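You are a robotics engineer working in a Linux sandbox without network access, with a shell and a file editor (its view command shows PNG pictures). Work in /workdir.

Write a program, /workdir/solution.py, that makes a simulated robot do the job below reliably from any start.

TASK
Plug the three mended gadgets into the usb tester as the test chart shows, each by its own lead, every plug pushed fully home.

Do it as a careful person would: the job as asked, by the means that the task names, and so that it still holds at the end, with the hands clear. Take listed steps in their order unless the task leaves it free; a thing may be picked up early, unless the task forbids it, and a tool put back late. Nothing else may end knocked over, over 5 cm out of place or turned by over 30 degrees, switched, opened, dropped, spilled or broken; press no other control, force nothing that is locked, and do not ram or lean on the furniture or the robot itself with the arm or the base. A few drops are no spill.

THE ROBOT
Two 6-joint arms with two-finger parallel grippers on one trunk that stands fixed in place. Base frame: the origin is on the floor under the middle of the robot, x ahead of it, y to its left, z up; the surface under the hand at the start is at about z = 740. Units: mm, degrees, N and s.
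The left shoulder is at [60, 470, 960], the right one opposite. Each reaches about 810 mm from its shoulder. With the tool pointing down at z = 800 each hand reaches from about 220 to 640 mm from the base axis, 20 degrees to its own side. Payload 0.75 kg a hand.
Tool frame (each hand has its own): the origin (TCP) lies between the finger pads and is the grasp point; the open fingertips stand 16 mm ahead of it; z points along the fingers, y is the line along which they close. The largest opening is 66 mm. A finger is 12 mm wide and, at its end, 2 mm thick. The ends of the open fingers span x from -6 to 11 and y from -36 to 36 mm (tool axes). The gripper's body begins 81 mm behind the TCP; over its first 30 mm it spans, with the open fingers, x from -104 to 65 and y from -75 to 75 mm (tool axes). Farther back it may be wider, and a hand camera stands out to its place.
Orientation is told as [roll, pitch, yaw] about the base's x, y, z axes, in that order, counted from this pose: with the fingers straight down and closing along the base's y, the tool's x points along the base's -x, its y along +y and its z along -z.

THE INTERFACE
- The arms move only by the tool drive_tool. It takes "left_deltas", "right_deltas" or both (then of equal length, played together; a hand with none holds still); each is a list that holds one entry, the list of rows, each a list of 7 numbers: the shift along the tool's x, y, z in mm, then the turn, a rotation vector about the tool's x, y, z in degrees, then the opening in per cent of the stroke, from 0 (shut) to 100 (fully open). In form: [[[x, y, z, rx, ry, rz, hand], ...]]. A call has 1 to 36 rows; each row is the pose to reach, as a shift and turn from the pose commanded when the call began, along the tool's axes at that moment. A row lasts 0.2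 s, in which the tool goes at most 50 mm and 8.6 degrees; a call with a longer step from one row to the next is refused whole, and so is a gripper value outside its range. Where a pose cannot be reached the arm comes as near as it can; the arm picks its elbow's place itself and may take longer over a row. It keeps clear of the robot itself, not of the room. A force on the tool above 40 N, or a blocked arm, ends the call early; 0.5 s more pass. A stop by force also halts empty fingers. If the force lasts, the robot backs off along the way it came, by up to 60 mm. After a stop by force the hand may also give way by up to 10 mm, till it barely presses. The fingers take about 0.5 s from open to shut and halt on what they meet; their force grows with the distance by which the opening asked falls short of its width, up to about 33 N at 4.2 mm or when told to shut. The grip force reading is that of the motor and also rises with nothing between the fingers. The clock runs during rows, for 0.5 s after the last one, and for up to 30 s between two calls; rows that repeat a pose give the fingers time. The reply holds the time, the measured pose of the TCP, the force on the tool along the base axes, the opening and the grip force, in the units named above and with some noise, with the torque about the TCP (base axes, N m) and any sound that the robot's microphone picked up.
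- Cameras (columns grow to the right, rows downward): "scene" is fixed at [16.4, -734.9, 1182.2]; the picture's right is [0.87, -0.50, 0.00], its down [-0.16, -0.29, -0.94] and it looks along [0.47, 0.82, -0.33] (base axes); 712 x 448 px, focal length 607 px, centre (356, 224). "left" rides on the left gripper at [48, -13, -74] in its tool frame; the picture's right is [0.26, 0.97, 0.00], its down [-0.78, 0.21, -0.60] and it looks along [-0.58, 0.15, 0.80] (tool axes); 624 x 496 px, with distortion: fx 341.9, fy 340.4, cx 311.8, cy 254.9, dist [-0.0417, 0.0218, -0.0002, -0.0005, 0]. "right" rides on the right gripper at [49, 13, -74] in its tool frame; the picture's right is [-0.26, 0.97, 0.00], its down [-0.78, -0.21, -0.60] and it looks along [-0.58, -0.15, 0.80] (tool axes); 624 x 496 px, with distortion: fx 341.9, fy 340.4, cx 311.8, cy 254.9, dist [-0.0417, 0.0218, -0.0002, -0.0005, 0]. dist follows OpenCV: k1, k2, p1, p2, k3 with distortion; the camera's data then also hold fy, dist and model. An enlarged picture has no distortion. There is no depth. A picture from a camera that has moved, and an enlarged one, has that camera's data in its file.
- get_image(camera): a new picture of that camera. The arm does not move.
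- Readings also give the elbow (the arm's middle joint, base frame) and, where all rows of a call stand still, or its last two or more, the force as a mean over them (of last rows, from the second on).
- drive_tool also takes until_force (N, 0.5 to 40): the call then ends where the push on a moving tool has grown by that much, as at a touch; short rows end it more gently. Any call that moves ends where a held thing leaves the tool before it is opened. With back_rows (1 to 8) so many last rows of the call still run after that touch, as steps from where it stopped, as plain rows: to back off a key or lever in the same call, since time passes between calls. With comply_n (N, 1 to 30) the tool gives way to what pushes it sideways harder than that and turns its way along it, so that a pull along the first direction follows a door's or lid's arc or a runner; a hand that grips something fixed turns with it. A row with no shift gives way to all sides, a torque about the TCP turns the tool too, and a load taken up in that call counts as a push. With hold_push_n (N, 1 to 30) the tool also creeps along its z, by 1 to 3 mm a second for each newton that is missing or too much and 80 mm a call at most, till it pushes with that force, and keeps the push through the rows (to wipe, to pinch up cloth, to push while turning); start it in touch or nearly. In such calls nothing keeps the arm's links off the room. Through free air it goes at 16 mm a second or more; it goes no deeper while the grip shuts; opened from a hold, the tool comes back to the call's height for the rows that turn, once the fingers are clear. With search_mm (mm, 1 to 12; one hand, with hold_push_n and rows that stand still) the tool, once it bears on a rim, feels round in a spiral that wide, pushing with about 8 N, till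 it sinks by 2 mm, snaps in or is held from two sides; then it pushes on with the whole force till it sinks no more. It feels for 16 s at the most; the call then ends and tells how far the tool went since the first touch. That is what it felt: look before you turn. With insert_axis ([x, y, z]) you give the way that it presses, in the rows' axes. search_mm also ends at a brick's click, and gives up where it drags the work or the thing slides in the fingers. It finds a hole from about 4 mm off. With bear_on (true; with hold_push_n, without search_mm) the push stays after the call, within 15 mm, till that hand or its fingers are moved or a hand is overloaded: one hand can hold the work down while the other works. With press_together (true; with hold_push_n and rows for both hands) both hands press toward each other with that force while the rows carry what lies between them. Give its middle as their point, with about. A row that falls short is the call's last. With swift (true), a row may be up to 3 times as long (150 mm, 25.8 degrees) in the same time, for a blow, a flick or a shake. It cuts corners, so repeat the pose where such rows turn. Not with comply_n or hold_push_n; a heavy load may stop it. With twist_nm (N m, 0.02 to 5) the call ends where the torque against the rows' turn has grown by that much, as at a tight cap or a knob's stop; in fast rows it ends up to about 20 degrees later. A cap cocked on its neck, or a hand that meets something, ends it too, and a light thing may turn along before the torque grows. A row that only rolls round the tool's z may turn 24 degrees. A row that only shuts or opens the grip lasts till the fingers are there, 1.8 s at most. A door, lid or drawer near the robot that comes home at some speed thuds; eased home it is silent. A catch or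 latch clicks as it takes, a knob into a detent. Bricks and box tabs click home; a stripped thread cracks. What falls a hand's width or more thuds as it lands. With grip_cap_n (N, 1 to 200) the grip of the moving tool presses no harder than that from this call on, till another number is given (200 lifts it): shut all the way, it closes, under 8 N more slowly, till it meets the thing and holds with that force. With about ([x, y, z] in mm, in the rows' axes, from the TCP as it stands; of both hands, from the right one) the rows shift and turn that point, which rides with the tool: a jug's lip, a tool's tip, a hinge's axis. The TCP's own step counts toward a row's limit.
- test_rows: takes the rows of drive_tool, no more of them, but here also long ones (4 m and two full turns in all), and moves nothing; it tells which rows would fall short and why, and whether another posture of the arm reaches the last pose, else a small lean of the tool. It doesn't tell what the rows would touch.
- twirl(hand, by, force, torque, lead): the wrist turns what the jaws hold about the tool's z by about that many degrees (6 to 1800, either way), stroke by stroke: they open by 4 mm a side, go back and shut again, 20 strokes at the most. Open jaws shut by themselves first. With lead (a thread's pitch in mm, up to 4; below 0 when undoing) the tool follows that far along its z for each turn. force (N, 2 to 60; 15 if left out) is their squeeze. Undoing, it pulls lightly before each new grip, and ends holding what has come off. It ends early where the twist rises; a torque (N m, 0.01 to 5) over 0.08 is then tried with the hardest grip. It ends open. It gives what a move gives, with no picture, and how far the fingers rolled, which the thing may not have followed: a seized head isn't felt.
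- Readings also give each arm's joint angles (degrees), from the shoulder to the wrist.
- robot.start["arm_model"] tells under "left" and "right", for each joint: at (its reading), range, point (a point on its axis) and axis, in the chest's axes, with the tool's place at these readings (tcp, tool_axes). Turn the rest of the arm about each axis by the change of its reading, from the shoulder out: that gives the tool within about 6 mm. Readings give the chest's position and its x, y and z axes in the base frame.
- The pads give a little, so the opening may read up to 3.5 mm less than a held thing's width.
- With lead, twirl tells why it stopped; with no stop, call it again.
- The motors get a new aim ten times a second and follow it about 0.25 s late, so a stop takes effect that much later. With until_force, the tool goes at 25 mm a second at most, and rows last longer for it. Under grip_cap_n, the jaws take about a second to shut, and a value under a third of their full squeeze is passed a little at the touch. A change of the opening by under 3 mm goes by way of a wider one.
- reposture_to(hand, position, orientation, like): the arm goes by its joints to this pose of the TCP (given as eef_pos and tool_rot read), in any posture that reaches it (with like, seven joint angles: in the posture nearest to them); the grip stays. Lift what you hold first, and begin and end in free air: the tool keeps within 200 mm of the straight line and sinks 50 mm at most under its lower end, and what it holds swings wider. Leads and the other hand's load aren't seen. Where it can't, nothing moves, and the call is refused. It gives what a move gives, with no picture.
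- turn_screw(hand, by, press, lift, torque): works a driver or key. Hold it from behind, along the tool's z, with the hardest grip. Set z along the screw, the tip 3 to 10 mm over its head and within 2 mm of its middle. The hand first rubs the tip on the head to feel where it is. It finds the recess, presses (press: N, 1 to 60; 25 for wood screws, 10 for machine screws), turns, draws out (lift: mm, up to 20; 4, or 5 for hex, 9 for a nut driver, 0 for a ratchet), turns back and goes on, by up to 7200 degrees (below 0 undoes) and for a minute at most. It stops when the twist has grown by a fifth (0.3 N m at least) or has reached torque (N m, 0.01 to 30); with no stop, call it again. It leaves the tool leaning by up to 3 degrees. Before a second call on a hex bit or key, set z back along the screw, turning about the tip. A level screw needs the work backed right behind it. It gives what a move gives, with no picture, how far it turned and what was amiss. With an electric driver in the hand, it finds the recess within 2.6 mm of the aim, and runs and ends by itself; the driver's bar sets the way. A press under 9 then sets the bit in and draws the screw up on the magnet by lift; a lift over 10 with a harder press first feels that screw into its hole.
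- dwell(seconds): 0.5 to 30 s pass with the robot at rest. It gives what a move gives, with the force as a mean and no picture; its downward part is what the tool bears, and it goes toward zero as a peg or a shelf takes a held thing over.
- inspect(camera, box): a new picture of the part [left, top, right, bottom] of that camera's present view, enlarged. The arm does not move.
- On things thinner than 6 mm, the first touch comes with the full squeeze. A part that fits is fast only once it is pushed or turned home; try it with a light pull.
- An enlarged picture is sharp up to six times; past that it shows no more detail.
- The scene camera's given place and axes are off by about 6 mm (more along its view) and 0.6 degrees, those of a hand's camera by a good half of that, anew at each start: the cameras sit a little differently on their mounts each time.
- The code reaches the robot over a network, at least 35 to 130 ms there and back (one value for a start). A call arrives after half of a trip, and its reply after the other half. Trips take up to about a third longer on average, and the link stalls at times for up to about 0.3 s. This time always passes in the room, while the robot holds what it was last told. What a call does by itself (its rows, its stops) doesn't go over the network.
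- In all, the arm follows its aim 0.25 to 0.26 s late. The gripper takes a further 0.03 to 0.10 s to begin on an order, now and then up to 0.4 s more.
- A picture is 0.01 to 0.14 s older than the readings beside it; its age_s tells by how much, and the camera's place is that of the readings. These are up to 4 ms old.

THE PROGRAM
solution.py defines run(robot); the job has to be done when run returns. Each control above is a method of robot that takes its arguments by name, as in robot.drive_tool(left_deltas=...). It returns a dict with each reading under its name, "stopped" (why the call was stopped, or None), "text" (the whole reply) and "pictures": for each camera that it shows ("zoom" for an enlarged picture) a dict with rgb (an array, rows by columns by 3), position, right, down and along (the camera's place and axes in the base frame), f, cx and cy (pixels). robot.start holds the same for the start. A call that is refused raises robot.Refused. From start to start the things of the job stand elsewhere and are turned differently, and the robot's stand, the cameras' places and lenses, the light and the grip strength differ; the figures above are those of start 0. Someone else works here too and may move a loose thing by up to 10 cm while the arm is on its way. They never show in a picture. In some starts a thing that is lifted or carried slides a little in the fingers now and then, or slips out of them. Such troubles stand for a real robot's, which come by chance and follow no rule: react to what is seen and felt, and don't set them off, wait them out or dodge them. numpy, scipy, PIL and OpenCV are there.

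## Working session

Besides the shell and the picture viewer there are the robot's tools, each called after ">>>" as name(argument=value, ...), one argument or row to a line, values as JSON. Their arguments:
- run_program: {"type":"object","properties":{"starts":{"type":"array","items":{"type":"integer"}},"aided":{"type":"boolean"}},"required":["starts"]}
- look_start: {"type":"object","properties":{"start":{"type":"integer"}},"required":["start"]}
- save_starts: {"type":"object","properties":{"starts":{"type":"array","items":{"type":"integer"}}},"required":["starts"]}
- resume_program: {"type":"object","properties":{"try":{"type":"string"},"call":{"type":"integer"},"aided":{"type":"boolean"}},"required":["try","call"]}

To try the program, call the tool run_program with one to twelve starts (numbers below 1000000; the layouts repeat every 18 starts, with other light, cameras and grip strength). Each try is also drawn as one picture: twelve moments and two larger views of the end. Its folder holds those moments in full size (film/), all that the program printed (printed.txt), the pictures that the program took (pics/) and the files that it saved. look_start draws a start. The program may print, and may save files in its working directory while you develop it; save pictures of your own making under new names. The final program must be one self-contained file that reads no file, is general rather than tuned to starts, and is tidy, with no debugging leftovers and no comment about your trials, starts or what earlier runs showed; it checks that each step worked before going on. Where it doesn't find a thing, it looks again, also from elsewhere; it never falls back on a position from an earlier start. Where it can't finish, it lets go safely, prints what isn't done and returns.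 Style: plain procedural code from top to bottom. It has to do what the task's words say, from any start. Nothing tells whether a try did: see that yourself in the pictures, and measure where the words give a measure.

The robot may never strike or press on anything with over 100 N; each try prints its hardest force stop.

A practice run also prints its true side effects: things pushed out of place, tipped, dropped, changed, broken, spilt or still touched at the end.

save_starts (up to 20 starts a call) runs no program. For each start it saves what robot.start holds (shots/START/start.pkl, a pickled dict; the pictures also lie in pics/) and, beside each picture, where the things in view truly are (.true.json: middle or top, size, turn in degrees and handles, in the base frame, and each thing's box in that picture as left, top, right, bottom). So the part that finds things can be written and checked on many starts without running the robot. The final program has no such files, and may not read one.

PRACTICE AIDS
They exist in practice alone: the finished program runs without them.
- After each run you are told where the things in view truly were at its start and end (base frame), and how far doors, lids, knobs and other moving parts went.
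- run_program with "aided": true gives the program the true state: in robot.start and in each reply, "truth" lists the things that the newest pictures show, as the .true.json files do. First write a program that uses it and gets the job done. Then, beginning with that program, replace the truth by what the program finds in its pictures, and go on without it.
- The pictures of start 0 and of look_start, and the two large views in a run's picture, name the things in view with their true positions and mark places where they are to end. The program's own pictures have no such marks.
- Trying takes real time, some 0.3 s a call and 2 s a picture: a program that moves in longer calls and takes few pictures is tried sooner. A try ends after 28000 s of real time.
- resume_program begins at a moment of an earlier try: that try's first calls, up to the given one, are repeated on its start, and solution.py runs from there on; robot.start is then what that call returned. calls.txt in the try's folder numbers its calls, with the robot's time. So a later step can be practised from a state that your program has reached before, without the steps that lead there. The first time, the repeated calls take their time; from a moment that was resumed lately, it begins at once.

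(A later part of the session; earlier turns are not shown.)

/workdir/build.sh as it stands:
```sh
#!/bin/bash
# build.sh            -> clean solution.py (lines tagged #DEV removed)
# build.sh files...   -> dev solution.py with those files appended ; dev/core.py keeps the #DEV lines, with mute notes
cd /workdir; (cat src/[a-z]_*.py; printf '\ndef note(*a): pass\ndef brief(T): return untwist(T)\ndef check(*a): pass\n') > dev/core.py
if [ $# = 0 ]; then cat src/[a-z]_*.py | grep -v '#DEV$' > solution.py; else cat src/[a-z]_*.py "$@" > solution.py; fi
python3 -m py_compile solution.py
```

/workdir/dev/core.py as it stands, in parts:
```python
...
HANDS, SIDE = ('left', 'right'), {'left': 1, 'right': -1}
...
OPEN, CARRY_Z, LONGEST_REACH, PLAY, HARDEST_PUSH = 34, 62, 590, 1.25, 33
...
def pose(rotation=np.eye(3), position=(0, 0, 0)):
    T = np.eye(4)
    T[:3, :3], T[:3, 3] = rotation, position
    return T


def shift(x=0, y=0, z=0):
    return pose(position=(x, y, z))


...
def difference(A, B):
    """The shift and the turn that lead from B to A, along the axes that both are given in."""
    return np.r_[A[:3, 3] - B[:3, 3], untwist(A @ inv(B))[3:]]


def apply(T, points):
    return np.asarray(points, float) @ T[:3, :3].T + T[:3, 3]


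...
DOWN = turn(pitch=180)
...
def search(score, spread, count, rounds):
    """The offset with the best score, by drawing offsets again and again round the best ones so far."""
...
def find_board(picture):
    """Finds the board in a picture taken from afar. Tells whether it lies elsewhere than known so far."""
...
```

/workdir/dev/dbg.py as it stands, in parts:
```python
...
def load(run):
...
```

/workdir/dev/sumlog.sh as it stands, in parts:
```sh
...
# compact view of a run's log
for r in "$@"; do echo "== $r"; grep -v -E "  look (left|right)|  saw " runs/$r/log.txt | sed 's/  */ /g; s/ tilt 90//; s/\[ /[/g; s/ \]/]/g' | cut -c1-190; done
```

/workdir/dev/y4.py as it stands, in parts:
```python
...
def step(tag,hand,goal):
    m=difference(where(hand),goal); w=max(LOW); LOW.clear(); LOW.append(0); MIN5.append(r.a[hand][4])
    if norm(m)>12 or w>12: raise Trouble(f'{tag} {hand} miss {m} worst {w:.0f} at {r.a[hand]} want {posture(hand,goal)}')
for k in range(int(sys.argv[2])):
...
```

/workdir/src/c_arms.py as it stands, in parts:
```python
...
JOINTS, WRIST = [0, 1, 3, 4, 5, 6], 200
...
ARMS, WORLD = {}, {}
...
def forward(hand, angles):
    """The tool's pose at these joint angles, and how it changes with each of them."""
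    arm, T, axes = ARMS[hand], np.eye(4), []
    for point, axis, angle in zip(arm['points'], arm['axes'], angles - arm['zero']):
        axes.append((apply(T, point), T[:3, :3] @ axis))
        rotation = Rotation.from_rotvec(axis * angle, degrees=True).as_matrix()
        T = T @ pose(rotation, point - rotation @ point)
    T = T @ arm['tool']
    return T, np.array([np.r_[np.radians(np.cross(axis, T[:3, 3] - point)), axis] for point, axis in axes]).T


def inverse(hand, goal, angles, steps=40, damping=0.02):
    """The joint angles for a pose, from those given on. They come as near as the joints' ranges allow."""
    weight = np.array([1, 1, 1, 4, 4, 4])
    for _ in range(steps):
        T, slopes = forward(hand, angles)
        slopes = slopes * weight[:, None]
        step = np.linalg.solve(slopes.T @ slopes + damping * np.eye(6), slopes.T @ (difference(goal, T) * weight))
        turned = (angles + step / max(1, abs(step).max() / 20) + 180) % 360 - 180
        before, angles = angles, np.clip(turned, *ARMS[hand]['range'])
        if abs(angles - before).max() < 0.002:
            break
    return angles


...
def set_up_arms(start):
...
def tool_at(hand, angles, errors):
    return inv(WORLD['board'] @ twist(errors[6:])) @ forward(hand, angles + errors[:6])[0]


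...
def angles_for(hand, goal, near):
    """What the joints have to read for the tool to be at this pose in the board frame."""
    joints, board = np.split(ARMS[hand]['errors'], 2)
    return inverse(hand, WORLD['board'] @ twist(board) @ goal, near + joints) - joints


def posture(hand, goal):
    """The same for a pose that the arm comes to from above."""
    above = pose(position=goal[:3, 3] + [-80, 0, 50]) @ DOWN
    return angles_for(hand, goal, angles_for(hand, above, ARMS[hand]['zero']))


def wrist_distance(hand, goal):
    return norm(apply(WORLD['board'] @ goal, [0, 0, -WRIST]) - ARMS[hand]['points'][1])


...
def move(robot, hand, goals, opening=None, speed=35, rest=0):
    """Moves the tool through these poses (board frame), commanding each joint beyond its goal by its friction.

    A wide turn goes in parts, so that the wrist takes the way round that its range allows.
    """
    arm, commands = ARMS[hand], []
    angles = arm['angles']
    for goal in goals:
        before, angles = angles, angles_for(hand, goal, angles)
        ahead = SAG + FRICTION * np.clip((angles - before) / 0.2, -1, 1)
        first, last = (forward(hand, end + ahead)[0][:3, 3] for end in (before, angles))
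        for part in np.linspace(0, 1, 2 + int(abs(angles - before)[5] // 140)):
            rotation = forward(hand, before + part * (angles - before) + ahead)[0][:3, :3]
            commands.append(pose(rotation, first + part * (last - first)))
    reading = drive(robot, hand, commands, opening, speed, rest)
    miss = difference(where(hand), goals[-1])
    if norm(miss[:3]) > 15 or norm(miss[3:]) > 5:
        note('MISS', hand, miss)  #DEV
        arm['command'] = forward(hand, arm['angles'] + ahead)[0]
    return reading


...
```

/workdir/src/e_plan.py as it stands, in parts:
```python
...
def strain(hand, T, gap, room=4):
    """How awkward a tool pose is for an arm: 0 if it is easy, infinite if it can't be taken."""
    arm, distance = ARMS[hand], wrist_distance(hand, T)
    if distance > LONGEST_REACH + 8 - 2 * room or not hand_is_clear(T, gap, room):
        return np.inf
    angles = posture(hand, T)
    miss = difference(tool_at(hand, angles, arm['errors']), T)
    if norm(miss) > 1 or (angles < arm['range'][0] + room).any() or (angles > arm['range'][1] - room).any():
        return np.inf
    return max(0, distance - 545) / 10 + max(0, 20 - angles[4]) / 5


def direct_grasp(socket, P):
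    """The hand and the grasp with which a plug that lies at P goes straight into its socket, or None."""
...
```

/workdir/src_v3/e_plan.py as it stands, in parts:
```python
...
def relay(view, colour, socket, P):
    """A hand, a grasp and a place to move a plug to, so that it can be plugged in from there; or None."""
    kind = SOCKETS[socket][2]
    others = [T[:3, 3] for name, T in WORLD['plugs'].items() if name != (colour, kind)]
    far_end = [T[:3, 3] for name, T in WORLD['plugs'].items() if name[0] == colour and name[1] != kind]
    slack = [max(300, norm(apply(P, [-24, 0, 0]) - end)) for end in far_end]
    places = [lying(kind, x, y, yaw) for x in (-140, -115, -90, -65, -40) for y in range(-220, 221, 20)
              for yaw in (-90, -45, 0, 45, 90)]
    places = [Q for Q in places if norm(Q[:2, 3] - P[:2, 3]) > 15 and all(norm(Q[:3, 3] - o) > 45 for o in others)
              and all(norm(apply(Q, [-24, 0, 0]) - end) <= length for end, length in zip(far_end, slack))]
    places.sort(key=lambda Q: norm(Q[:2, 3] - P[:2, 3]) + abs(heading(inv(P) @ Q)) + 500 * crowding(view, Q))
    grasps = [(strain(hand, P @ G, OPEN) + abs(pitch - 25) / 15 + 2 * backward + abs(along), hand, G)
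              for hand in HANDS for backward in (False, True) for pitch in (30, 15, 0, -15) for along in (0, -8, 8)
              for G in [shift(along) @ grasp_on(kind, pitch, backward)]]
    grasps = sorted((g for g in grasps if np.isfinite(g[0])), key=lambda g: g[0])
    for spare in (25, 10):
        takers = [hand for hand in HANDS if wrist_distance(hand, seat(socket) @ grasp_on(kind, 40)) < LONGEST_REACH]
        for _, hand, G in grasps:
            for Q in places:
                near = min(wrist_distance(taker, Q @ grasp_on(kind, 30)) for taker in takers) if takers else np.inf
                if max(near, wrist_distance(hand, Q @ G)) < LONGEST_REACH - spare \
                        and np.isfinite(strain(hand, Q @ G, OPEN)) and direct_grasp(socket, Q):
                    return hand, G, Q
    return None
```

```bash
cd /workdir && pkill -f y4.py; python3 - <<'E'
def sub(path, old, new):
    s=open(path).read()
    assert s.count(old)==1, (path, old, s.count(old))
    open(path,'w').write(s.replace(old,new))
sub('src/c_arms.py', """        before, angles = angles, angles_for(hand, goal, angles)
""", """        before, angles = angles, angles_for(hand, goal, angles)
        if angles[4] < 0 < before[4]:
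            angles = posture(hand, goal)
""")
sub('src/c_arms.py', "2 + int(abs(angles - before)[5] // 140)", "2 + int(abs(angles - before)[3:].max() // 70)")
sub('src/c_arms.py', "    A wide turn goes in parts, so that the wrist takes the way round that its range allows.\n", "    A wide turn goes in parts, so that the wrist stays bent one way and rolls the way round that its range allows.\n")
sub('src/e_plan.py', """    miss = difference(tool_at(hand, angles, arm['errors']), T)
    if norm(miss) > 1 or (angles < arm['range'][0] + room).any() or (angles > arm['range'][1] - room).any():
""", """    miss = difference(tool_at(hand, angles, arm['errors']), T)
    if norm(miss) > 1 or min(angles[4], *(angles - arm['range'][0]), *(arm['range'][1] - angles)) < room:
""")
sub('src/e_plan.py', """                        and np.isfinite(strain(hand, Q @ G, OPEN)) and direct_grasp(socket, Q) \\
                        and abs(posture(hand, Q @ G) - posture(hand, P @ G))[5] < 200:
""", """                        and np.isfinite(strain(hand, Q @ G, OPEN)) and direct_grasp(socket, Q):
""")
E
./build.sh dev/hook.py; sed -i 's/if norm(m)>12 or w>12/if norm(m)>20 or w>12/' dev/y4.py; python3 dev/y3.py | tail; for s in 2 0; do (OMP_NUM_THREADS=1 timeout 420 python3 -u dev/y4.py $s 300 > v/y4_$s.txt 2>&1 &) ; done; sleep 421; grep -v slow v/y4_2.txt v/y4_0.txt | cut -c1-260
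```

```text
[415.  -64.8 752.    0.    0.    0.3]
703 198 0
Still running in the background as job /tmp/bash_jobs.1000/bab3c4fc3fe6 (pid 5066).
```

```bash
cd /workdir && cat /tmp/bash_jobs.1000/bab3c4fc3fe6/stdout; sed -n '/^def relay/,/^    return None/p' src/e_plan.py
```

```text
[415.  -64.8 752.    0.    0.    0.3]
703 198 0
v/y4_2.txt:[415.  -64.8 752.    0.    0.    0.3]
v/y4_2.txt:... 49 63 0
v/y4_2.txt:... 99 133 0
v/y4_2.txt:... 149 202 0
v/y4_2.txt:... 199 265 0
v/y4_2.txt:no plan port B [  3.6 193.8   5.5  -0.   -0.  -92.9]
v/y4_0.txt:[489.4 -43.6 752.    0.    0.    1.2]
v/y4_0.txt:no plan battery [  1.3 -85.6   5.    0.    0.   92.8]
v/y4_0.txt:... 49 68 0
v/y4_0.txt:... 99 137 0
v/y4_0.txt:no plan battery [   8.4 -171.5    5.     0.     0.   119. ]
v/y4_0.txt:... 149 203 0
v/y4_0.txt:... 199 267 0
v/y4_0.txt:no plan port C [  5.  -76.2   5.5   0.    0.  101.3]
v/y4_0.txt:... 249 332 0
v/y4_0.txt:no plan port B [  8.6 -27.5   5.5   0.    0.  -75.7]
def relay(view, colour, socket, P):
    """A hand, a grasp and a place to move a plug to, so that it can be plugged in from there; or None."""
    kind = SOCKETS[socket][2]
    others = [T[:3, 3] for name, T in WORLD['plugs'].items() if name != (colour, kind)]
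    far_end = [T[:3, 3] for name, T in WORLD['plugs'].items() if name[0] == colour and name[1] != kind]
    slack = [max(300, norm(apply(P, [-24, 0, 0]) - end)) for end in far_end]
    places = [lying(kind, x, y, yaw) for x in (-140, -115, -90, -65, -40) for y in range(-220, 221, 20)
              for yaw in (-90, -45, 0, 45, 90)]
    places = [Q for Q in places if norm(Q[:2, 3] - P[:2, 3]) > 15 and all(norm(Q[:3, 3] - o) > 45 for o in others)
              and all(norm(apply(Q, [-24, 0, 0]) - end) <= length for end, length in zip(far_end, slack))]
    places.sort(key=lambda Q: norm(Q[:2, 3] - P[:2, 3]) + abs(heading(inv(P) @ Q)) + 500 * crowding(view, Q))
    grasps = [(strain(hand, P @ G, OPEN) + abs(pitch - 25) / 15 + 2 * backward + abs(along), hand, G)
              for hand in HANDS for backward in (False, True) for pitch in (30, 15, 0, -15) for along in (0, -8, 8)
              for G in [shift(along) @ grasp_on(kind, pitch, backward)]]
    grasps = sorted((g for g in grasps if np.isfinite(g[0])), key=lambda g: g[0])
    for spare in (25, 10):
        takers = [hand for hand in HANDS if wrist_distance(hand, seat(socket) @ grasp_on(kind, 40)) < LONGEST_REACH]
        for _, hand, G in grasps:
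            for Q in places:
                near = min(wrist_distance(taker, Q @ grasp_on(kind, 30)) for taker in takers) if takers else np.inf
                if max(near, wrist_distance(hand, Q @ G)) < LONGEST_REACH - spare \
                        and np.isfinite(strain(hand, Q @ G, OPEN)) and direct_grasp(socket, Q):
                    return hand, G, Q
    return None
```

```bash
cd /workdir && ls runs/*/log.txt | wc -l && python3 - <<'E'
import glob,re,collections
std={('white','small'):(-135,215),('white','usb'):(-135,-176),('orange','usb'):(-85,202),('orange','small'):(-85,-221),('black','usb'):(-35,206),('black','round'):(-35,-187)}
for f in sorted(glob.glob('runs/01[0-4]*/log.txt')):
    picked=set(); last={}; out=[]
    for l in open(f):
        m=re.search(r'saw (\w+) (\w+) ([\d.]+) \[\s*([-\d.]+)\s+([-\d.]+)\s+\S+\s+\S+\s+\S+\s+([-\d.]+)\s*\]',l)
        if m and float(m[3])>.6: last[m[1],m[2]]=(float(m[4]),float(m[5]),float(m[6]))
        m=re.search(r'(DIRECT|RELAY) (\w+) (port|zapper|battery|night)',l)
        if m:
            k=(m[2],{'port':'usb','zapper':'round','battery':'small','night':'small'}[m[3]])
            if k not in picked and k in last:
                x,y,a=last[k]; d=((x-std[k][0])**2+(y-std[k][1])**2)**.5
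                if d>20: out.append(f'{k[0]} {k[1]} {x:.0f},{y:.0f},{a:.0f} d{d:.0f}')
            picked.add(k)
    if out: print(f.split('/')[1],out)
E
```

```text
38
010_start3 ['orange usb -88,130,88 d72', 'white usb -136,-87,-99 d89']
010_start6 ['orange usb -90,126,86 d76', 'white usb -136,-88,-98 d88']
011_start10 ['orange usb -91,125,85 d77', 'white usb -136,-87,-98 d89']
011_start11 ['orange usb -89,131,88 d71', 'white usb -136,-87,-97 d89']
011_start12 ['orange usb -91,129,86 d73', 'white usb -135,-88,-97 d88']
011_start13 ['orange usb -90,127,86 d75', 'white usb -134,-88,-98 d88']
011_start15 ['orange usb -89,130,87 d72', 'white usb -135,-89,-97 d87']
011_start7 ['orange usb -89,126,87 d76', 'white usb -136,-87,-97 d89']
011_start8 ['orange usb -91,128,86 d74', 'white usb -135,-88,-98 d88']
011_start9 ['orange usb -90,128,87 d75', 'white usb -135,-88,-97 d88']
012_start16 ['orange usb -93,129,88 d73', 'white usb -135,-88,-97 d88']
012_start17 ['orange usb -90,125,84 d77', 'white usb -134,-88,-98 d88']
012_start18 ['orange usb -89,126,87 d76', 'white usb -135,-87,-96 d89']
012_start19 ['orange usb -89,130,88 d72', 'white usb -135,-87,-97 d89']
012_start20 ['orange usb -91,128,87 d74', 'white usb -134,-90,-97 d86']
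012_start21 ['orange usb -88,131,88 d71', 'white usb -136,-88,-97 d88']
013_start37 ['orange usb -89,136,87 d67', 'white usb -134,-86,-94 d90']
013_start38 ['orange usb -87,136,86 d66', 'white usb -135,-87,-97 d89']
013_start39 ['orange usb -89,127,87 d75', 'white usb -135,-88,-97 d88']
013_start40 ['orange usb -91,129,86 d73', 'white usb -135,-88,-98 d88']
013_start41 ['orange usb -86,133,87 d69', 'white usb -134,-88,-97 d88']
013_start42 ['orange usb -89,130,88 d72', 'white usb -135,-89,-97 d87']
014_start43 ['orange usb -91,127,87 d75', 'white usb -135,-88,-98 d88']
014_start44 ['orange usb -89,130,87 d72', 'white usb -135,-87,-98 d89']
014_start45 ['orange usb -89,127,87 d75', 'white usb -134,-88,-97 d88']
014_start46 ['orange usb -90,127,86 d75', 'white usb -135,-88,-98 d88']
```

```bash
cd /workdir && python3 - <<'E'
def sub(path, old, new):
    s=open(path).read()
    assert s.count(old)==1, (path, old, s.count(old))
    open(path,'w').write(s.replace(old,new))
sub('src/e_plan.py', """        for _, hand, G in grasps:
            for Q in places:
""", """        for _, hand, G in grasps:
            roll = posture(hand, P @ G)[5]
            for Q in places:
""")
sub('src/e_plan.py', """                        and np.isfinite(strain(hand, Q @ G, OPEN)) and direct_grasp(socket, Q):
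""", """                        and np.isfinite(strain(hand, Q @ G, OPEN)) and abs(posture(hand, Q @ G)[5] - roll) < 200 \\
                        and direct_grasp(socket, Q):
""")
E
./build.sh dev/hook.py
```

```text
(no output)
```

>>> run_program(
  starts=[105,108,110],
)

```text
start 105: the program ran to its end; ended at 515 s after 241 calls; force stops 0; side effects: none; picture: runs/016_start105/film.png
truly, at the start (base frame, mm): white lead middle [309.0, -25.0, 754.0]; white small plug middle [315.0, 170.0, 757.0], turned -2.0 degrees; white usb plug middle [303.0, -221.0, 757.0], turned 178.0 degrees; orange lead middle [357.0, -57.0, 754.0]; orange usb plug middle [364.0, 155.0, 757.0], turned -2.0 degrees; orange small plug middle [351.0, -267.0, 757.0], turned 178.0 degrees; black lead middle [407.0, -38.0, 754.0]; black usb plug middle [414.0, 158.0, 757.0], turned -2.0 degrees; black round plug middle [402.0, -235.0, 758.0], turned 178.0 degrees; pocket bug zapper middle [535.0, -157.0, 804.0], turned -92.0 degrees; usb tester middle [540.0, 10.0, 787.0], turned -92.0 degrees; wooden night light middle [540.0, 176.0, 806.0], turned -92.0 degrees; brown work board middle [443.0, -49.0, 752.0], turned -92.0 degrees; blue battery pack middle [531.0, -278.0, 778.0], turned -92.0 degrees; folded blue shirt middle [391.0, -475.0, 771.0], turned -89.0 degrees; folded blue shirt middle [390.0, -483.0, 750.0], turned -91.0 degrees
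truly, at the end (base frame, mm): white lead middle [389.0, 129.0, 767.0]; white small plug middle [492.0, 177.0, 786.0], turned -92.0 degrees; white usb plug middle [489.0, 62.0, 785.0], turned -92.0 degrees; orange lead middle [387.0, -152.0, 767.0]; orange usb plug middle [486.0, -41.0, 785.0], turned -91.0 degrees; orange small plug middle [478.0, -276.0, 786.0], turned -92.0 degrees; black lead middle [393.0, -60.0, 768.0]; black usb plug middle [487.0, 11.0, 785.0], turned -93.0 degrees; black round plug middle [483.0, -155.0, 786.0], turned -92.0 degrees; folded blue shirt middle [391.0, -475.0, 771.0], turned -89.0 degrees; folded blue shirt middle [390.0, -483.0, 750.0], turned -91.0 degrees; green football shirt middle [502.0, 367.0, 776.0]; white wash tub middle [500.0, 365.0, 775.0], turned -90.0 degrees; blue battery pack middle [533.0, -278.0, 778.0], turned -92.0 degrees; wooden night light middle [542.0, 176.0, 806.0], turned -92.0 degrees; pocket bug zapper middle [537.0, -157.0, 804.0], turned -92.0 degrees
All six plugs are home.

start 108: the program ran to its end; ended at 657 s after 291 calls; force stops 0; side effects: none; picture: runs/016_start108/film.png
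truly, at the start (base frame, mm): white lead middle [356.0, -33.0, 754.0]; white small plug middle [353.0, 162.0, 757.0], turned 1.0 degrees; white usb plug middle [358.0, -230.0, 757.0], turned -179.0 degrees; orange lead middle [405.0, -63.0, 754.0]; orange usb plug middle [403.0, 149.0, 757.0], turned 1.0 degrees; orange small plug middle [409.0, -273.0, 757.0], turned -179.0 degrees; black lead middle [455.0, -41.0, 754.0]; black usb plug middle [453.0, 155.0, 757.0], turned 1.0 degrees; black round plug middle [459.0, -238.0, 758.0], turned -179.0 degrees; pocket bug zapper middle [587.0, -155.0, 804.0], turned -89.0 degrees; blue battery pack middle [589.0, -276.0, 778.0], turned -89.0 degrees; folded blue shirt middle [441.0, -475.0, 771.0], turned -89.0 degrees; brown work board middle [491.0, -51.0, 752.0], turned -89.0 degrees; folded blue shirt middle [440.0, -483.0, 750.0], turned -91.0 degrees; usb tester middle [585.0, 12.0, 787.0], turned -89.0 degrees; wooden night light middle [578.0, 178.0, 806.0], turned -89.0 degrees
truly, at the end (base frame, mm): white lead middle [429.0, 125.0, 769.0]; white small plug middle [530.0, 177.0, 786.0], turned -89.0 degrees; white usb plug middle [533.0, 64.0, 786.0], turned -89.0 degrees; orange lead middle [440.0, -156.0, 768.0]; orange usb plug middle [533.0, -40.0, 786.0], turned -89.0 degrees; orange small plug middle [536.0, -276.0, 786.0], turned -89.0 degrees; black lead middle [438.0, -73.0, 768.0]; black usb plug middle [533.0, 12.0, 786.0], turned -89.0 degrees; black round plug middle [536.0, -155.0, 786.0], turned -89.0 degrees; folded blue shirt middle [441.0, -475.0, 771.0], turned -89.0 degrees; folded blue shirt middle [440.0, -483.0, 750.0], turned -91.0 degrees; green football shirt middle [552.0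, 367.0, 776.0]; white wash tub middle [550.0, 365.0, 775.0], turned -90.0 degrees; blue battery pack middle [592.0, -275.0, 778.0], turned -89.0 degrees; wooden night light middle [580.0, 178.0, 806.0], turned -89.0 degrees; pocket bug zapper middle [590.0, -154.0, 804.0], turned -89.0 degrees
black lead to port B: the black usb plug can't go home as it sits in the fingers
All six plugs are home.

start 110: the program ran to its end; ended at 569 s after 263 calls; force stops 0; side effects: none; picture: runs/016_start110/film.png
truly, at the start (base frame, mm): white lead middle [274.0, -38.0, 754.0]; white small plug middle [273.0, 158.0, 757.0], turned 0.0 degrees; white usb plug middle [276.0, -234.0, 757.0], turned -180.0 degrees; orange lead middle [324.0, -67.0, 754.0]; orange usb plug middle [323.0, 144.0, 757.0], turned 0.0 degrees; orange small plug middle [326.0, -277.0, 757.0], turned -180.0 degrees; black lead middle [374.0, -47.0, 754.0]; black usb plug middle [373.0, 150.0, 757.0], turned 0.0 degrees; black round plug middle [376.0, -244.0, 758.0], turned -180.0 degrees; usb tester middle [504.0, 6.0, 787.0], turned -90.0 degrees; wooden night light middle [498.0, 172.0, 806.0], turned -90.0 degrees; brown work board middle [410.0, -57.0, 752.0], turned -90.0 degrees; pocket bug zapper middle [505.0, -161.0, 804.0], turned -90.0 degrees; blue battery pack middle [506.0, -282.0, 778.0], turned -90.0 degrees; green football shirt middle [452.0, 367.0, 776.0]; folded blue shirt middle [341.0, -475.0, 771.0], turned -89.0 degrees
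truly, at the end (base frame, mm): white lead middle [349.0, 119.0, 768.0]; white small plug middle [449.0, 171.0, 786.0], turned -90.0 degrees; white usb plug middle [451.0, 57.0, 786.0], turned -89.0 degrees; orange lead middle [358.0, -162.0, 767.0]; orange usb plug middle [452.0, -47.0, 786.0], turned -89.0 degrees; black lead middle [357.0, -80.0, 767.0]; black usb plug middle [452.0, 5.0, 786.0], turned -90.0 degrees; black round plug middle [453.0, -161.0, 785.0], turned -89.0 degrees; folded blue shirt middle [341.0, -475.0, 771.0], turned -89.0 degrees; green football shirt middle [452.0, 367.0, 776.0]; folded blue shirt middle [340.0, -483.0, 750.0], turned -91.0 degrees; white wash tub middle [450.0, 365.0, 775.0], turned -90.0 degrees; blue battery pack middle [509.0, -282.0, 778.0], turned -90.0 degrees; wooden night light middle [500.0, 172.0, 806.0], turned -89.0 degrees; pocket bug zapper middle [508.0, -160.0, 804.0], turned -90.0 degrees; red football shirt middle [618.0, -468.0, 776.0]
white lead to port A: the white usb plug can't go home as it sits in the fingers
All six plugs are home.
```

```bash
cd /workdir && for s in 108 110 105; do echo == $s; grep -E 'reach|TROUBLE|DIRECT|RELAY|held|END' runs/016_start$s/log.txt | sed 's/  */ /g; s/\[ /[/g; s/ \]/]/g' | cut -c1-210; done
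```

```text
== 108
[10] DIRECT black zapper right -30.0 521.63 484.31
[18] held 11.1 0.29 slip [-1.26 -0.18 0.51 0.19 0.45 -0.11]
[23] held 11.1 0.3 slip [0.57 -0.08 -0.36 0.31 -0.28 -0.18]
[23] reach 486.07 True [40.35 41.32 84.36 -34.65 35.19 62.82] [-3.83 0.35 12.05 -0.58 -30.17 0.58] [-0.67 -0.49 0.26 0.55 -0.04 0. 2.05 -3.88 3.55 -0.33 -0.26 0.44]
[38] RELAY black port B left [-1.93 0. 13.68 0. -15. 0.] [-65. 160. 5.5 0. 0. 45.]
[49] held 15.0 0.34 slip [2.9 0.6 -1.11 0.53 -2.85 -0.09]
[56] DIRECT black port B left -35.0 534.59 580.84
[63] held 14.9 0.31 slip [0.42 0.19 -0.34 -0.78 0.8 1.41]
[69] held 14.9 0.29 slip [-0.1 0.21 0.06 0.05 0.14 0.42]
[69] reach 578.02 True [51.4 70.27 1.68 -26.93 110.87 34.46] [-7.01 -0.36 14.54 0.93 -35.92 -2.38] [1.27 -0.27 0.32 -2.9 -1.12 0.24 0.59 2.08 2.61 -0.1 -0.38 -0.09]
[69] TROUBLE the black usb plug can't go home as it sits in the fingers
[78] DIRECT black port B right -40.0 541.15 585.57
[89] held 15.0 0.34 slip [0.52 -0.41 -0.02 0.04 -0.18 -1.07]
[95] held 15.0 0.29 slip [-0.34 -0.01 0.28 -0.08 -0.42 0.19]
[95] reach 586.4 True [54.6 65.27 40.09 -39.05 54.65 68.82] [-5.36 0.32 12.69 0.06 -39.4 0.84] [-0.56 -0.4 -0.03 0.72 0.02 0.16 4.95 -1.52 4.65 -0.14 -0.53 0.43]
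[125] DIRECT orange battery right -30.0 460.48 418.25
[132] held 11.9 0.3 slip [-0.64 -0.18 0.23 0.19 -0.31 0.24]
[137] held 11.9 0.33 slip [0.42 -0.05 -0.26 0.17 -0.11 -0.4]
[137] reach 420.92 True [27.39 31.53 103.02 -36.14 22.37 55.53] [-4.44 0.3 13.91 -0.41 -29.57 0.36] [-0.53 -0.63 -0.03 0.71 0.05 0.19 2.38 -0.98 6.7 0.07 -0.6 0.32]
[156] DIRECT orange port C right -40.0 530.68 544.15
[166] held 14.7 0.28 slip [0.6 -0.16 0.06 0.24 0.16 -0.17]
[172] held 14.7 0.36 slip [0.04 -0.09 -0.42 0.2 -0.04 0.33]
[172] reach 545.6 True [51.87 54.43 62.25 -45.93 45.42 77.46] [-7.31 0.37 12.93 -0.58 -40.12 0.22] [-0.46 -0.67 -0. 0.76 0.11 0.4 4.24 0.07 7.45 0.13 -0.52 0.15]
[192] DIRECT white night light left -30.0 508.21 470.6
[199] held 11.7 0.35 slip [0.2 0.08 0.6 -0.06 0.21 -0.39]
[205] held 11.7 0.32 slip [0.08 -0.04 -0.05 -0.06 -0.07 0.39]
[205] reach 470.64 True [37.36 38.41 89.57 -33.2 33.92 66.46] [-5.41 -0.07 13.87 0.14 -30.14 -0.07] [1.18 -0.42 0.32 -3.11 -1.03 -0.02 0.89 3.54 4.03 0.01 -0.48 -0.3]
[229] RELAY white port A right [-5.56 0. 13.75 0. -30. 0.] [-140. -40. 5.5 0. 0. -90.]
[237] held 14.7 0.32 slip [-0.74 -0.13 0.43 0.05 0.24 -0.08]
[244] DIRECT white port A left -30.0 548.62 550.21
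[254] held 14.8 0.33 slip [-0.56 0.08 0.04 0.15 0.2 0.02]
[259] held 14.8 0.34 slip [-0.2 -0.01 -0.08 0.11 0.07 -0.32]
[259] reach 550.28 True [46.42 52.84 61.08 -27.16 49.79 65.19] [-4.33 -0.03 12.72 -0.3 -30.27 0.45] [1.22 -0.27 0.31 -3.05 -0.97 0.13 2.18 3.74 2.65 0.08 -0.26 -0.07]
[291] END 656.6 1073.39 126.47
== 110
[10] DIRECT black zapper right -30.0 455.42 418.3
[17] held 10.8 0.3 slip [-1.37 -0.16 0.54 0.31 -0.27 0.19]
[22] held 10.8 0.3 slip [0.67 -0.19 -0.44 -0.17 -0.47 -0.6]
[22] reach 420.64 True [47.65 32.49 101.33 -44.75 32.33 77.54] [-4.4 0.35 13.25 -0.15 -29.26 0.48] [-1.03 -0.17 0.43 3.48 -0.76 0.29 12.09 -5.86 -0.58 -0.21 0.31 0.57]
[45] DIRECT black port B left -30.0 515.77 533.21
[52] held 14.9 0.33 slip [3.12 0.69 -1.72 -0.06 -2.14 0.12]
[57] held 14.9 0.32 slip [-1.53 -0.18 0.99 0.15 0.79 0.83]
[57] reach 533.7 True [58.44 51.5 62.98 -31.2 52.2 74.84] [-6.38 -0.38 14.54 -0.09 -28.65 -0.9] [-0.39 -0.18 0.18 0.73 0.97 -1.84 11.85 -5.48 1.37 0.2 -0.2 -0.59]
[75] DIRECT orange battery right -30.0 395.34 337.86
[82] held 11.9 0.3 slip [1.02 -1.08 -1.51 -0.29 -2.92 0.18]
[87] held 11.8 0.31 slip [-2.01 0.78 1.73 -0.12 1.52 -0.04]
[87] reach 342.92 True [33.36 22.61 119.76 -52.84 19.55 75.58] [-3.36 0.21 15.35 0.46 -28.59 -0.36] [-1.07 -0.12 0.25 3.39 -0.84 0.19 12.02 -5.47 -0.59 -0.21 0. 0.75]
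[104] DIRECT orange port C right -30.0 506.7 509.62
[112] held 14.9 0.37 slip [0.68 -0.22 0.35 0.17 -0.64 -0.34]
[118] held 14.9 0.36 slip [0. -0.07 -0.23 -0.03 -0.14 0.33]
[118] reach 510.49 True [56.75 46.03 74.58 -36.57 47.31 74.5] [-7.45 0.32 12.62 -0.16 -29.22 0.08] [-0.95 -0.13 0.28 3.51 -0.76 0.44 14.63 -4.36 0.03 0.04 0.17 0.55]
[139] DIRECT white night light left -30.0 455.77 398.41
[146] held 11.7 0.33 slip [-0.36 -0.01 0.8 0.08 0.1 0.24]
[151] held 11.7 0.28 slip [0.13 0.02 -0.08 0.04 -0.09 0.13]
[151] reach 398.02 True [46.53 30.23 105.85 -46.62 29.07 85.07] [-4.95 0.05 13.97 -0.14 -30.01 -0.3] [-0.46 -0.21 0.06 0.77 1. -1.95 10.7 -5.26 1.66 0.14 -0.21 -0.74]
[171] RELAY white port A right [-5.56 0. 13.75 0. -30. 0.] [-65. -100. 5.5 0. 0. -90.]
[179] held 15.1 0.35 slip [-0.86 -0.02 1.48 1.35 -0.23 -0.43]
[186] DIRECT white port A left -35.0 564.94 480.13
[195] held 14.8 0.24 slip [-6.26 0.85 4.21 -1.13 6.09 0.03]
[201] held 14.7 0.31 slip [-2.33 -0.76 0.51 -0.39 0.51 -1.46]
[201] reach 481.56 False [58.62 45.34 82.21 -56.4 44.2 99.22] [0.92 -0.33 9.76 2.02 -41.58 0.1] [-0.37 0.08 -0.48 0.81 1.27 -1.76 13.95 -7.45 2.65 0.1 -0.29 -0.37]
[201] TROUBLE the white usb plug can't go home as it sits in the fingers
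[218] DIRECT white port A left -30.0 451.33 488.74
[227] held 14.7 0.35 slip [-0.74 -0.02 0.23 -0.17 -0.02 -0.28]
[232] held 14.7 0.32 slip [-0.11 -0.02 0.08 -0.04 -0.09 0.05]
[232] reach 490.25 True [55.52 43.81 79.1 -36.38 44.21 80.01] [-4.76 -0.03 12.93 0.25 -29.89 0.11] [-0.35 -0.04 -0.47 0.83 1.2 -1.68 14.11 -8.16 3.68 -0.19 -0.22 -0.38]
[263] END 568.7 989.39 134.87
== 105
[10] DIRECT black zapper right -30.0 484.85 447.84
[18] held 10.9 0.28 slip [-1.65 -0.18 0.48 0.31 0.31 0.07]
[23] held 10.9 0.32 slip [1.35 -0.1 -1.12 0.14 -4.13 0.04]
[23] reach 459.2 True [43.03 36.39 91.83 -29.37 37.71 68.83] [-3.19 0.38 13.45 -0.51 -26.18 0.13] [0.31 0.01 0.66 -2.23 -1.07 -1.27 5.16 -6.07 -0.82 -0.11 0.22 0.45]
[40] DIRECT black port B left -30.0 541.92 553.44
[48] held 15.5 0.32 slip [2.57 1.06 -1.12 0.77 -2.09 0.05]
[53] held 15.5 0.33 slip [-1.41 -0.25 0.95 1. 0.77 0.64]
[53] reach 549.58 True [54.81 53.2 59.64 -28.3 49.07 69.8] [-7.75 -0.25 14.67 -2.01 -28.67 0.27] [-0.7 -0.18 -0.15 0.56 1.94 -3.56 4.07 -0.04 2.3 0.3 -0.12 -0.5]
[71] DIRECT orange battery right -30.0 424.89 368.5
[78] held 12.1 0.31 slip [-0.22 -0.51 -0.02 0.1 -1.1 0.02]
[85] held 12.1 0.32 slip [-0.82 0.19 0.36 -0.02 -1.19 0.01]
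[85] reach 374.67 True [30.56 25.4 113.79 -39.56 22.6 69.88] [-5.77 0.34 14.87 -0.09 -27.71 0.01] [0.31 0.04 0.45 -2.27 -0.99 -1.27 4.24 -5.43 -0.76 0.01 0.1 0.51]
[106] DIRECT orange port C right -30.0 532.27 537.62
[114] held 14.9 0.36 slip [0.66 -0.4 1.02 -0.17 -0.53 -0.21]
[119] held 14.9 0.37 slip [0.16 -0.01 -0.54 -0.11 -3.93 0.37]
[119] reach 546.1 True [51.25 51.37 62.05 -23.33 53.58 67.49] [-4.61 0.36 13.03 0.3 -25.53 -0.3] [0.48 0.02 0.44 -2.02 -0.85 -0.97 7.08 -4.34 0.41 0.19 0.02 0.12]
[138] DIRECT white night light left -30.0 472.12 431.54
[146] held 11.8 0.37 slip [-0.29 0.27 0.24 -0.02 -0.5 -0.65]
[153] held 11.8 0.31 slip [-0.04 -0.05 0.02 -0.03 0.05 0.37]
[153] reach 433.47 True [42.05 33.67 98.85 -39.78 28.34 74.06] [-5.12 -0.26 13.34 0.06 -29.55 0.25] [-0.76 -0.21 -0.11 0.85 1.85 -3.59 2.46 -0.23 2.43 0.19 0.02 -0.53]
[177] RELAY white port A right [-5.56 0. 13.75 0. -30. 0.] [-140. -40. 5.5 0. 0. -90.]
[184] held 15.2 0.31 slip [-1.59 -0.15 1.98 0.43 -0.85 1.19]
[191] DIRECT white port A left -30.0 509.99 512.43
[201] held 15.2 0.32 slip [-1.89 0.2 0.3 -0.06 -0.01 0.07]
[206] held 15.2 0.32 slip [-0.3 -0.04 -0.05 -0. 0.21 -0.53]
[206] reach 513.03 True [51.89 46.38 74.06 -33.91 42.7 73.94] [-5.42 -0.21 12.95 0.08 -30.2 0.43] [-0.63 -0.3 -0.43 0.97 2.14 -3.28 5.08 -2.38 5.53 -0.17 0.08 -0.07]
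[241] END 515.1 895.35 94.13
```

```bash
cd /workdir && python3 - <<'E'
def sub(path, old, new):
    s=open(path).read()
    assert s.count(old)==1, (path, old, s.count(old))
    open(path,'w').write(s.replace(old,new))
sub('src/c_arms.py', '''    """The same for a pose that the arm comes to from above."""
    above = pose(position=goal[:3, 3] + [-80, 0, 50]) @ DOWN
    return angles_for(hand, goal, angles_for(hand, above, ARMS[hand]['zero']))
''', '''    """The same for an arm that first puts its wrist in place with the tool hanging down, and then turns the tool."""
    hanging = shift(*apply(goal, [0, 0, -WRIST]) - [0, 0, WRIST]) @ DOWN
    return angles_for(hand, goal, angles_for(hand, hanging, ARMS[hand]['zero']))
''')
E
./build.sh dev/hook.py; cat > dev/y5.py <<'E'
import sys, pickle, numpy as np, time
sys.path.insert(0,'/workdir/dev')
import core as S
from core import *
np.set_printoptions(precision=1,suppress=True,linewidth=160)
start=pickle.load(open('/workdir/shots/0/start.pkl','rb'))
S.set_up_arms(start); S.find_board(start['pictures']['scene'])
rng=np.random.default_rng(0); new=old=n=0; t0=time.time()
for k in range(3000):
    hand=HANDS[k%2]; lo,hi=ARMS[hand]['range']
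    a=np.array([rng.uniform(0,90),rng.uniform(10,66),rng.uniform(30,130),rng.uniform(-80,80),rng.uniform(15,110),rng.uniform(-170,170)])
    T=tool_at(hand,a,ARMS[hand]['errors'])
    if T[2,2]>-.7 or not 10<T[2,3]<150 or wrist_distance(hand,T)>597: continue
    n+=1
    b=posture(hand,T); c=angles_for(hand,T,angles_for(hand,pose(position=T[:3,3]+[-80,0,50])@DOWN,ARMS[hand]['zero']))
    new+=abs(a-b).max()>1; old+=abs(a-c).max()>1
    if abs(a-b).max()>1: print(a,b)
print(n,'wrong new',new,'old',old,time.time()-t0)
E
python3 dev/y5.py | tail; python3 dev/y3.py | tail -5
```

```text
[ 67.   57.7  43.9  32.6  93.  163.8] [  67.1   70.     2.    44.4  126.  -165.3]
[ 69.3  59.6  40.4 -28.8  71.8 -70.4] [ 69.2  70.    2.  -29.  109.5 -90.3]
[ 13.9  21.  129.3  74.   34.3 133.2] [  13.9   21.   129.3 -106.   -34.3  -46.9]
[38.  61.9 32.7 35.7 97.7 89.7] [ 38.   70.    2.   41.8 119.9 108. ]
433 wrong new 4 old 17 9.6811842918396
[415.  -64.8 752.    0.    0.    0.3]
352 left [-13.   89.4  18.6  -4.4 -39.8 -12.1] [ 22.   67.6 181.4  64.   30.3 -25. ] [61.2 61.9 48.7 -0.  39.4 -0.1] [ 58.4  70.    2.  -43.7 126.  -18.3] [ 62.7  44.9  88.8 -61.2  34.4  99.1] 167.2
723 197 1
```

```bash
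cd /workdir && grep -n 'forward(' src/*.py | grep -v '\[0\]' ; python3 - <<'E'
def sub(path, old, new):
    s=open(path).read()
    assert s.count(old)==1, (path, old, s.count(old))
    open(path,'w').write(s.replace(old,new))
sub('src/c_arms.py', '''    """The tool's pose at these joint angles, and how it changes with each of them."""
''', '''    """The tool's pose at these joint angles, and how each of them shifts and turns the wrist."""
''')
sub('src/c_arms.py', """    return T, np.array([np.r_[np.radians(np.cross(axis, T[:3, 3] - point)), axis] for point, axis in axes]).T
""", """    points, axes = np.swapaxes(axes, 0, 1)
    return T, np.c_[np.radians(np.cross(axes, apply(T, [0, 0, -WRIST]) - points)), axes].T
""")
sub('src/c_arms.py', """    weight = np.array([1, 1, 1, 4, 4, 4])
""", """    weight, wrist = np.array([1, 1, 1, 4, 4, 4]), shift(z=-WRIST)
""")
sub('src/c_arms.py', """        slopes = slopes * weight[:, None]
        step = np.linalg.solve(slopes.T @ slopes + damping * np.eye(6), slopes.T @ (difference(goal, T) * weight))
""", """        slopes, miss = slopes * weight[:, None], difference(goal @ wrist, T @ wrist) * weight
        step = np.linalg.solve(slopes.T @ slopes + damping * np.eye(6), slopes.T @ miss)
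""")
E
./build.sh dev/hook.py; python3 dev/y5.py | tail; python3 dev/y3.py | tail -5
```

```text
src/c_arms.py:19:def forward(hand, angles):
src/c_arms.py:34:        T, slopes = forward(hand, angles)
433 wrong new 0 old 18 6.700772762298584
[415.  -64.8 752.    0.    0.    0.3]
723 198 0
```

```bash
cd /workdir && for s in 2 0; do (OMP_NUM_THREADS=1 timeout 280 python3 -u dev/y4.py $s 300 > v/y4_$s.txt 2>&1 &) ; done; sleep 283; cat v/y4_2.txt v/y4_0.txt | cut -c1-200; ./build.sh dev/hook.py dev/faults.py
```

```text
[415.  -64.8 752.    0.    0.    0.3]
... 49 62 0
... 99 128 0
... 149 192 0
... 199 253 0
no plan port B [  3.6 193.8   5.5  -0.   -0.  -92.9]
... 249 315 0
... 299 378 0
grasps 378 bad 0 no plan 1 j5 low [4.  4.3 4.9 5.2 5.5 5.7 5.8 5.9]
[489.4 -43.6 752.    0.    0.    1.2]
slow 19 port B [21.  62.  33.5  0.   0.   0. ] 14
no plan battery [  1.3 -85.6   5.    0.    0.   92.8]
... 49 68 0
slow 73 port B [21.  62.  33.5  0.   0.   0. ] 5
slow 85 port B [21.  62.  33.5  0.   0.   0. ] 6
... 99 137 0
no plan battery [   8.4 -171.5    5.     0.     0.   119. ]
slow 139 port B [21.  62.  33.5  0.   0.   0. ] 8
... 149 203 0
... 199 267 0
no plan port C [  5.  -76.2   5.5   0.    0.  101.3]
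slow 235 port B [21.  62.  33.5  0.   0.   0. ] 9
slow 247 port B [21.  62.  33.5  0.   0.   0. ] 8
... 249 332 0
no plan port B [  8.6 -27.5   5.5   0.    0.  -75.7]
... 299 398 0
grasps 398 bad 0 no plan 4 j5 low [4.7 5.5 5.7 6.3 6.5 6.5 9.1 9.1]
```

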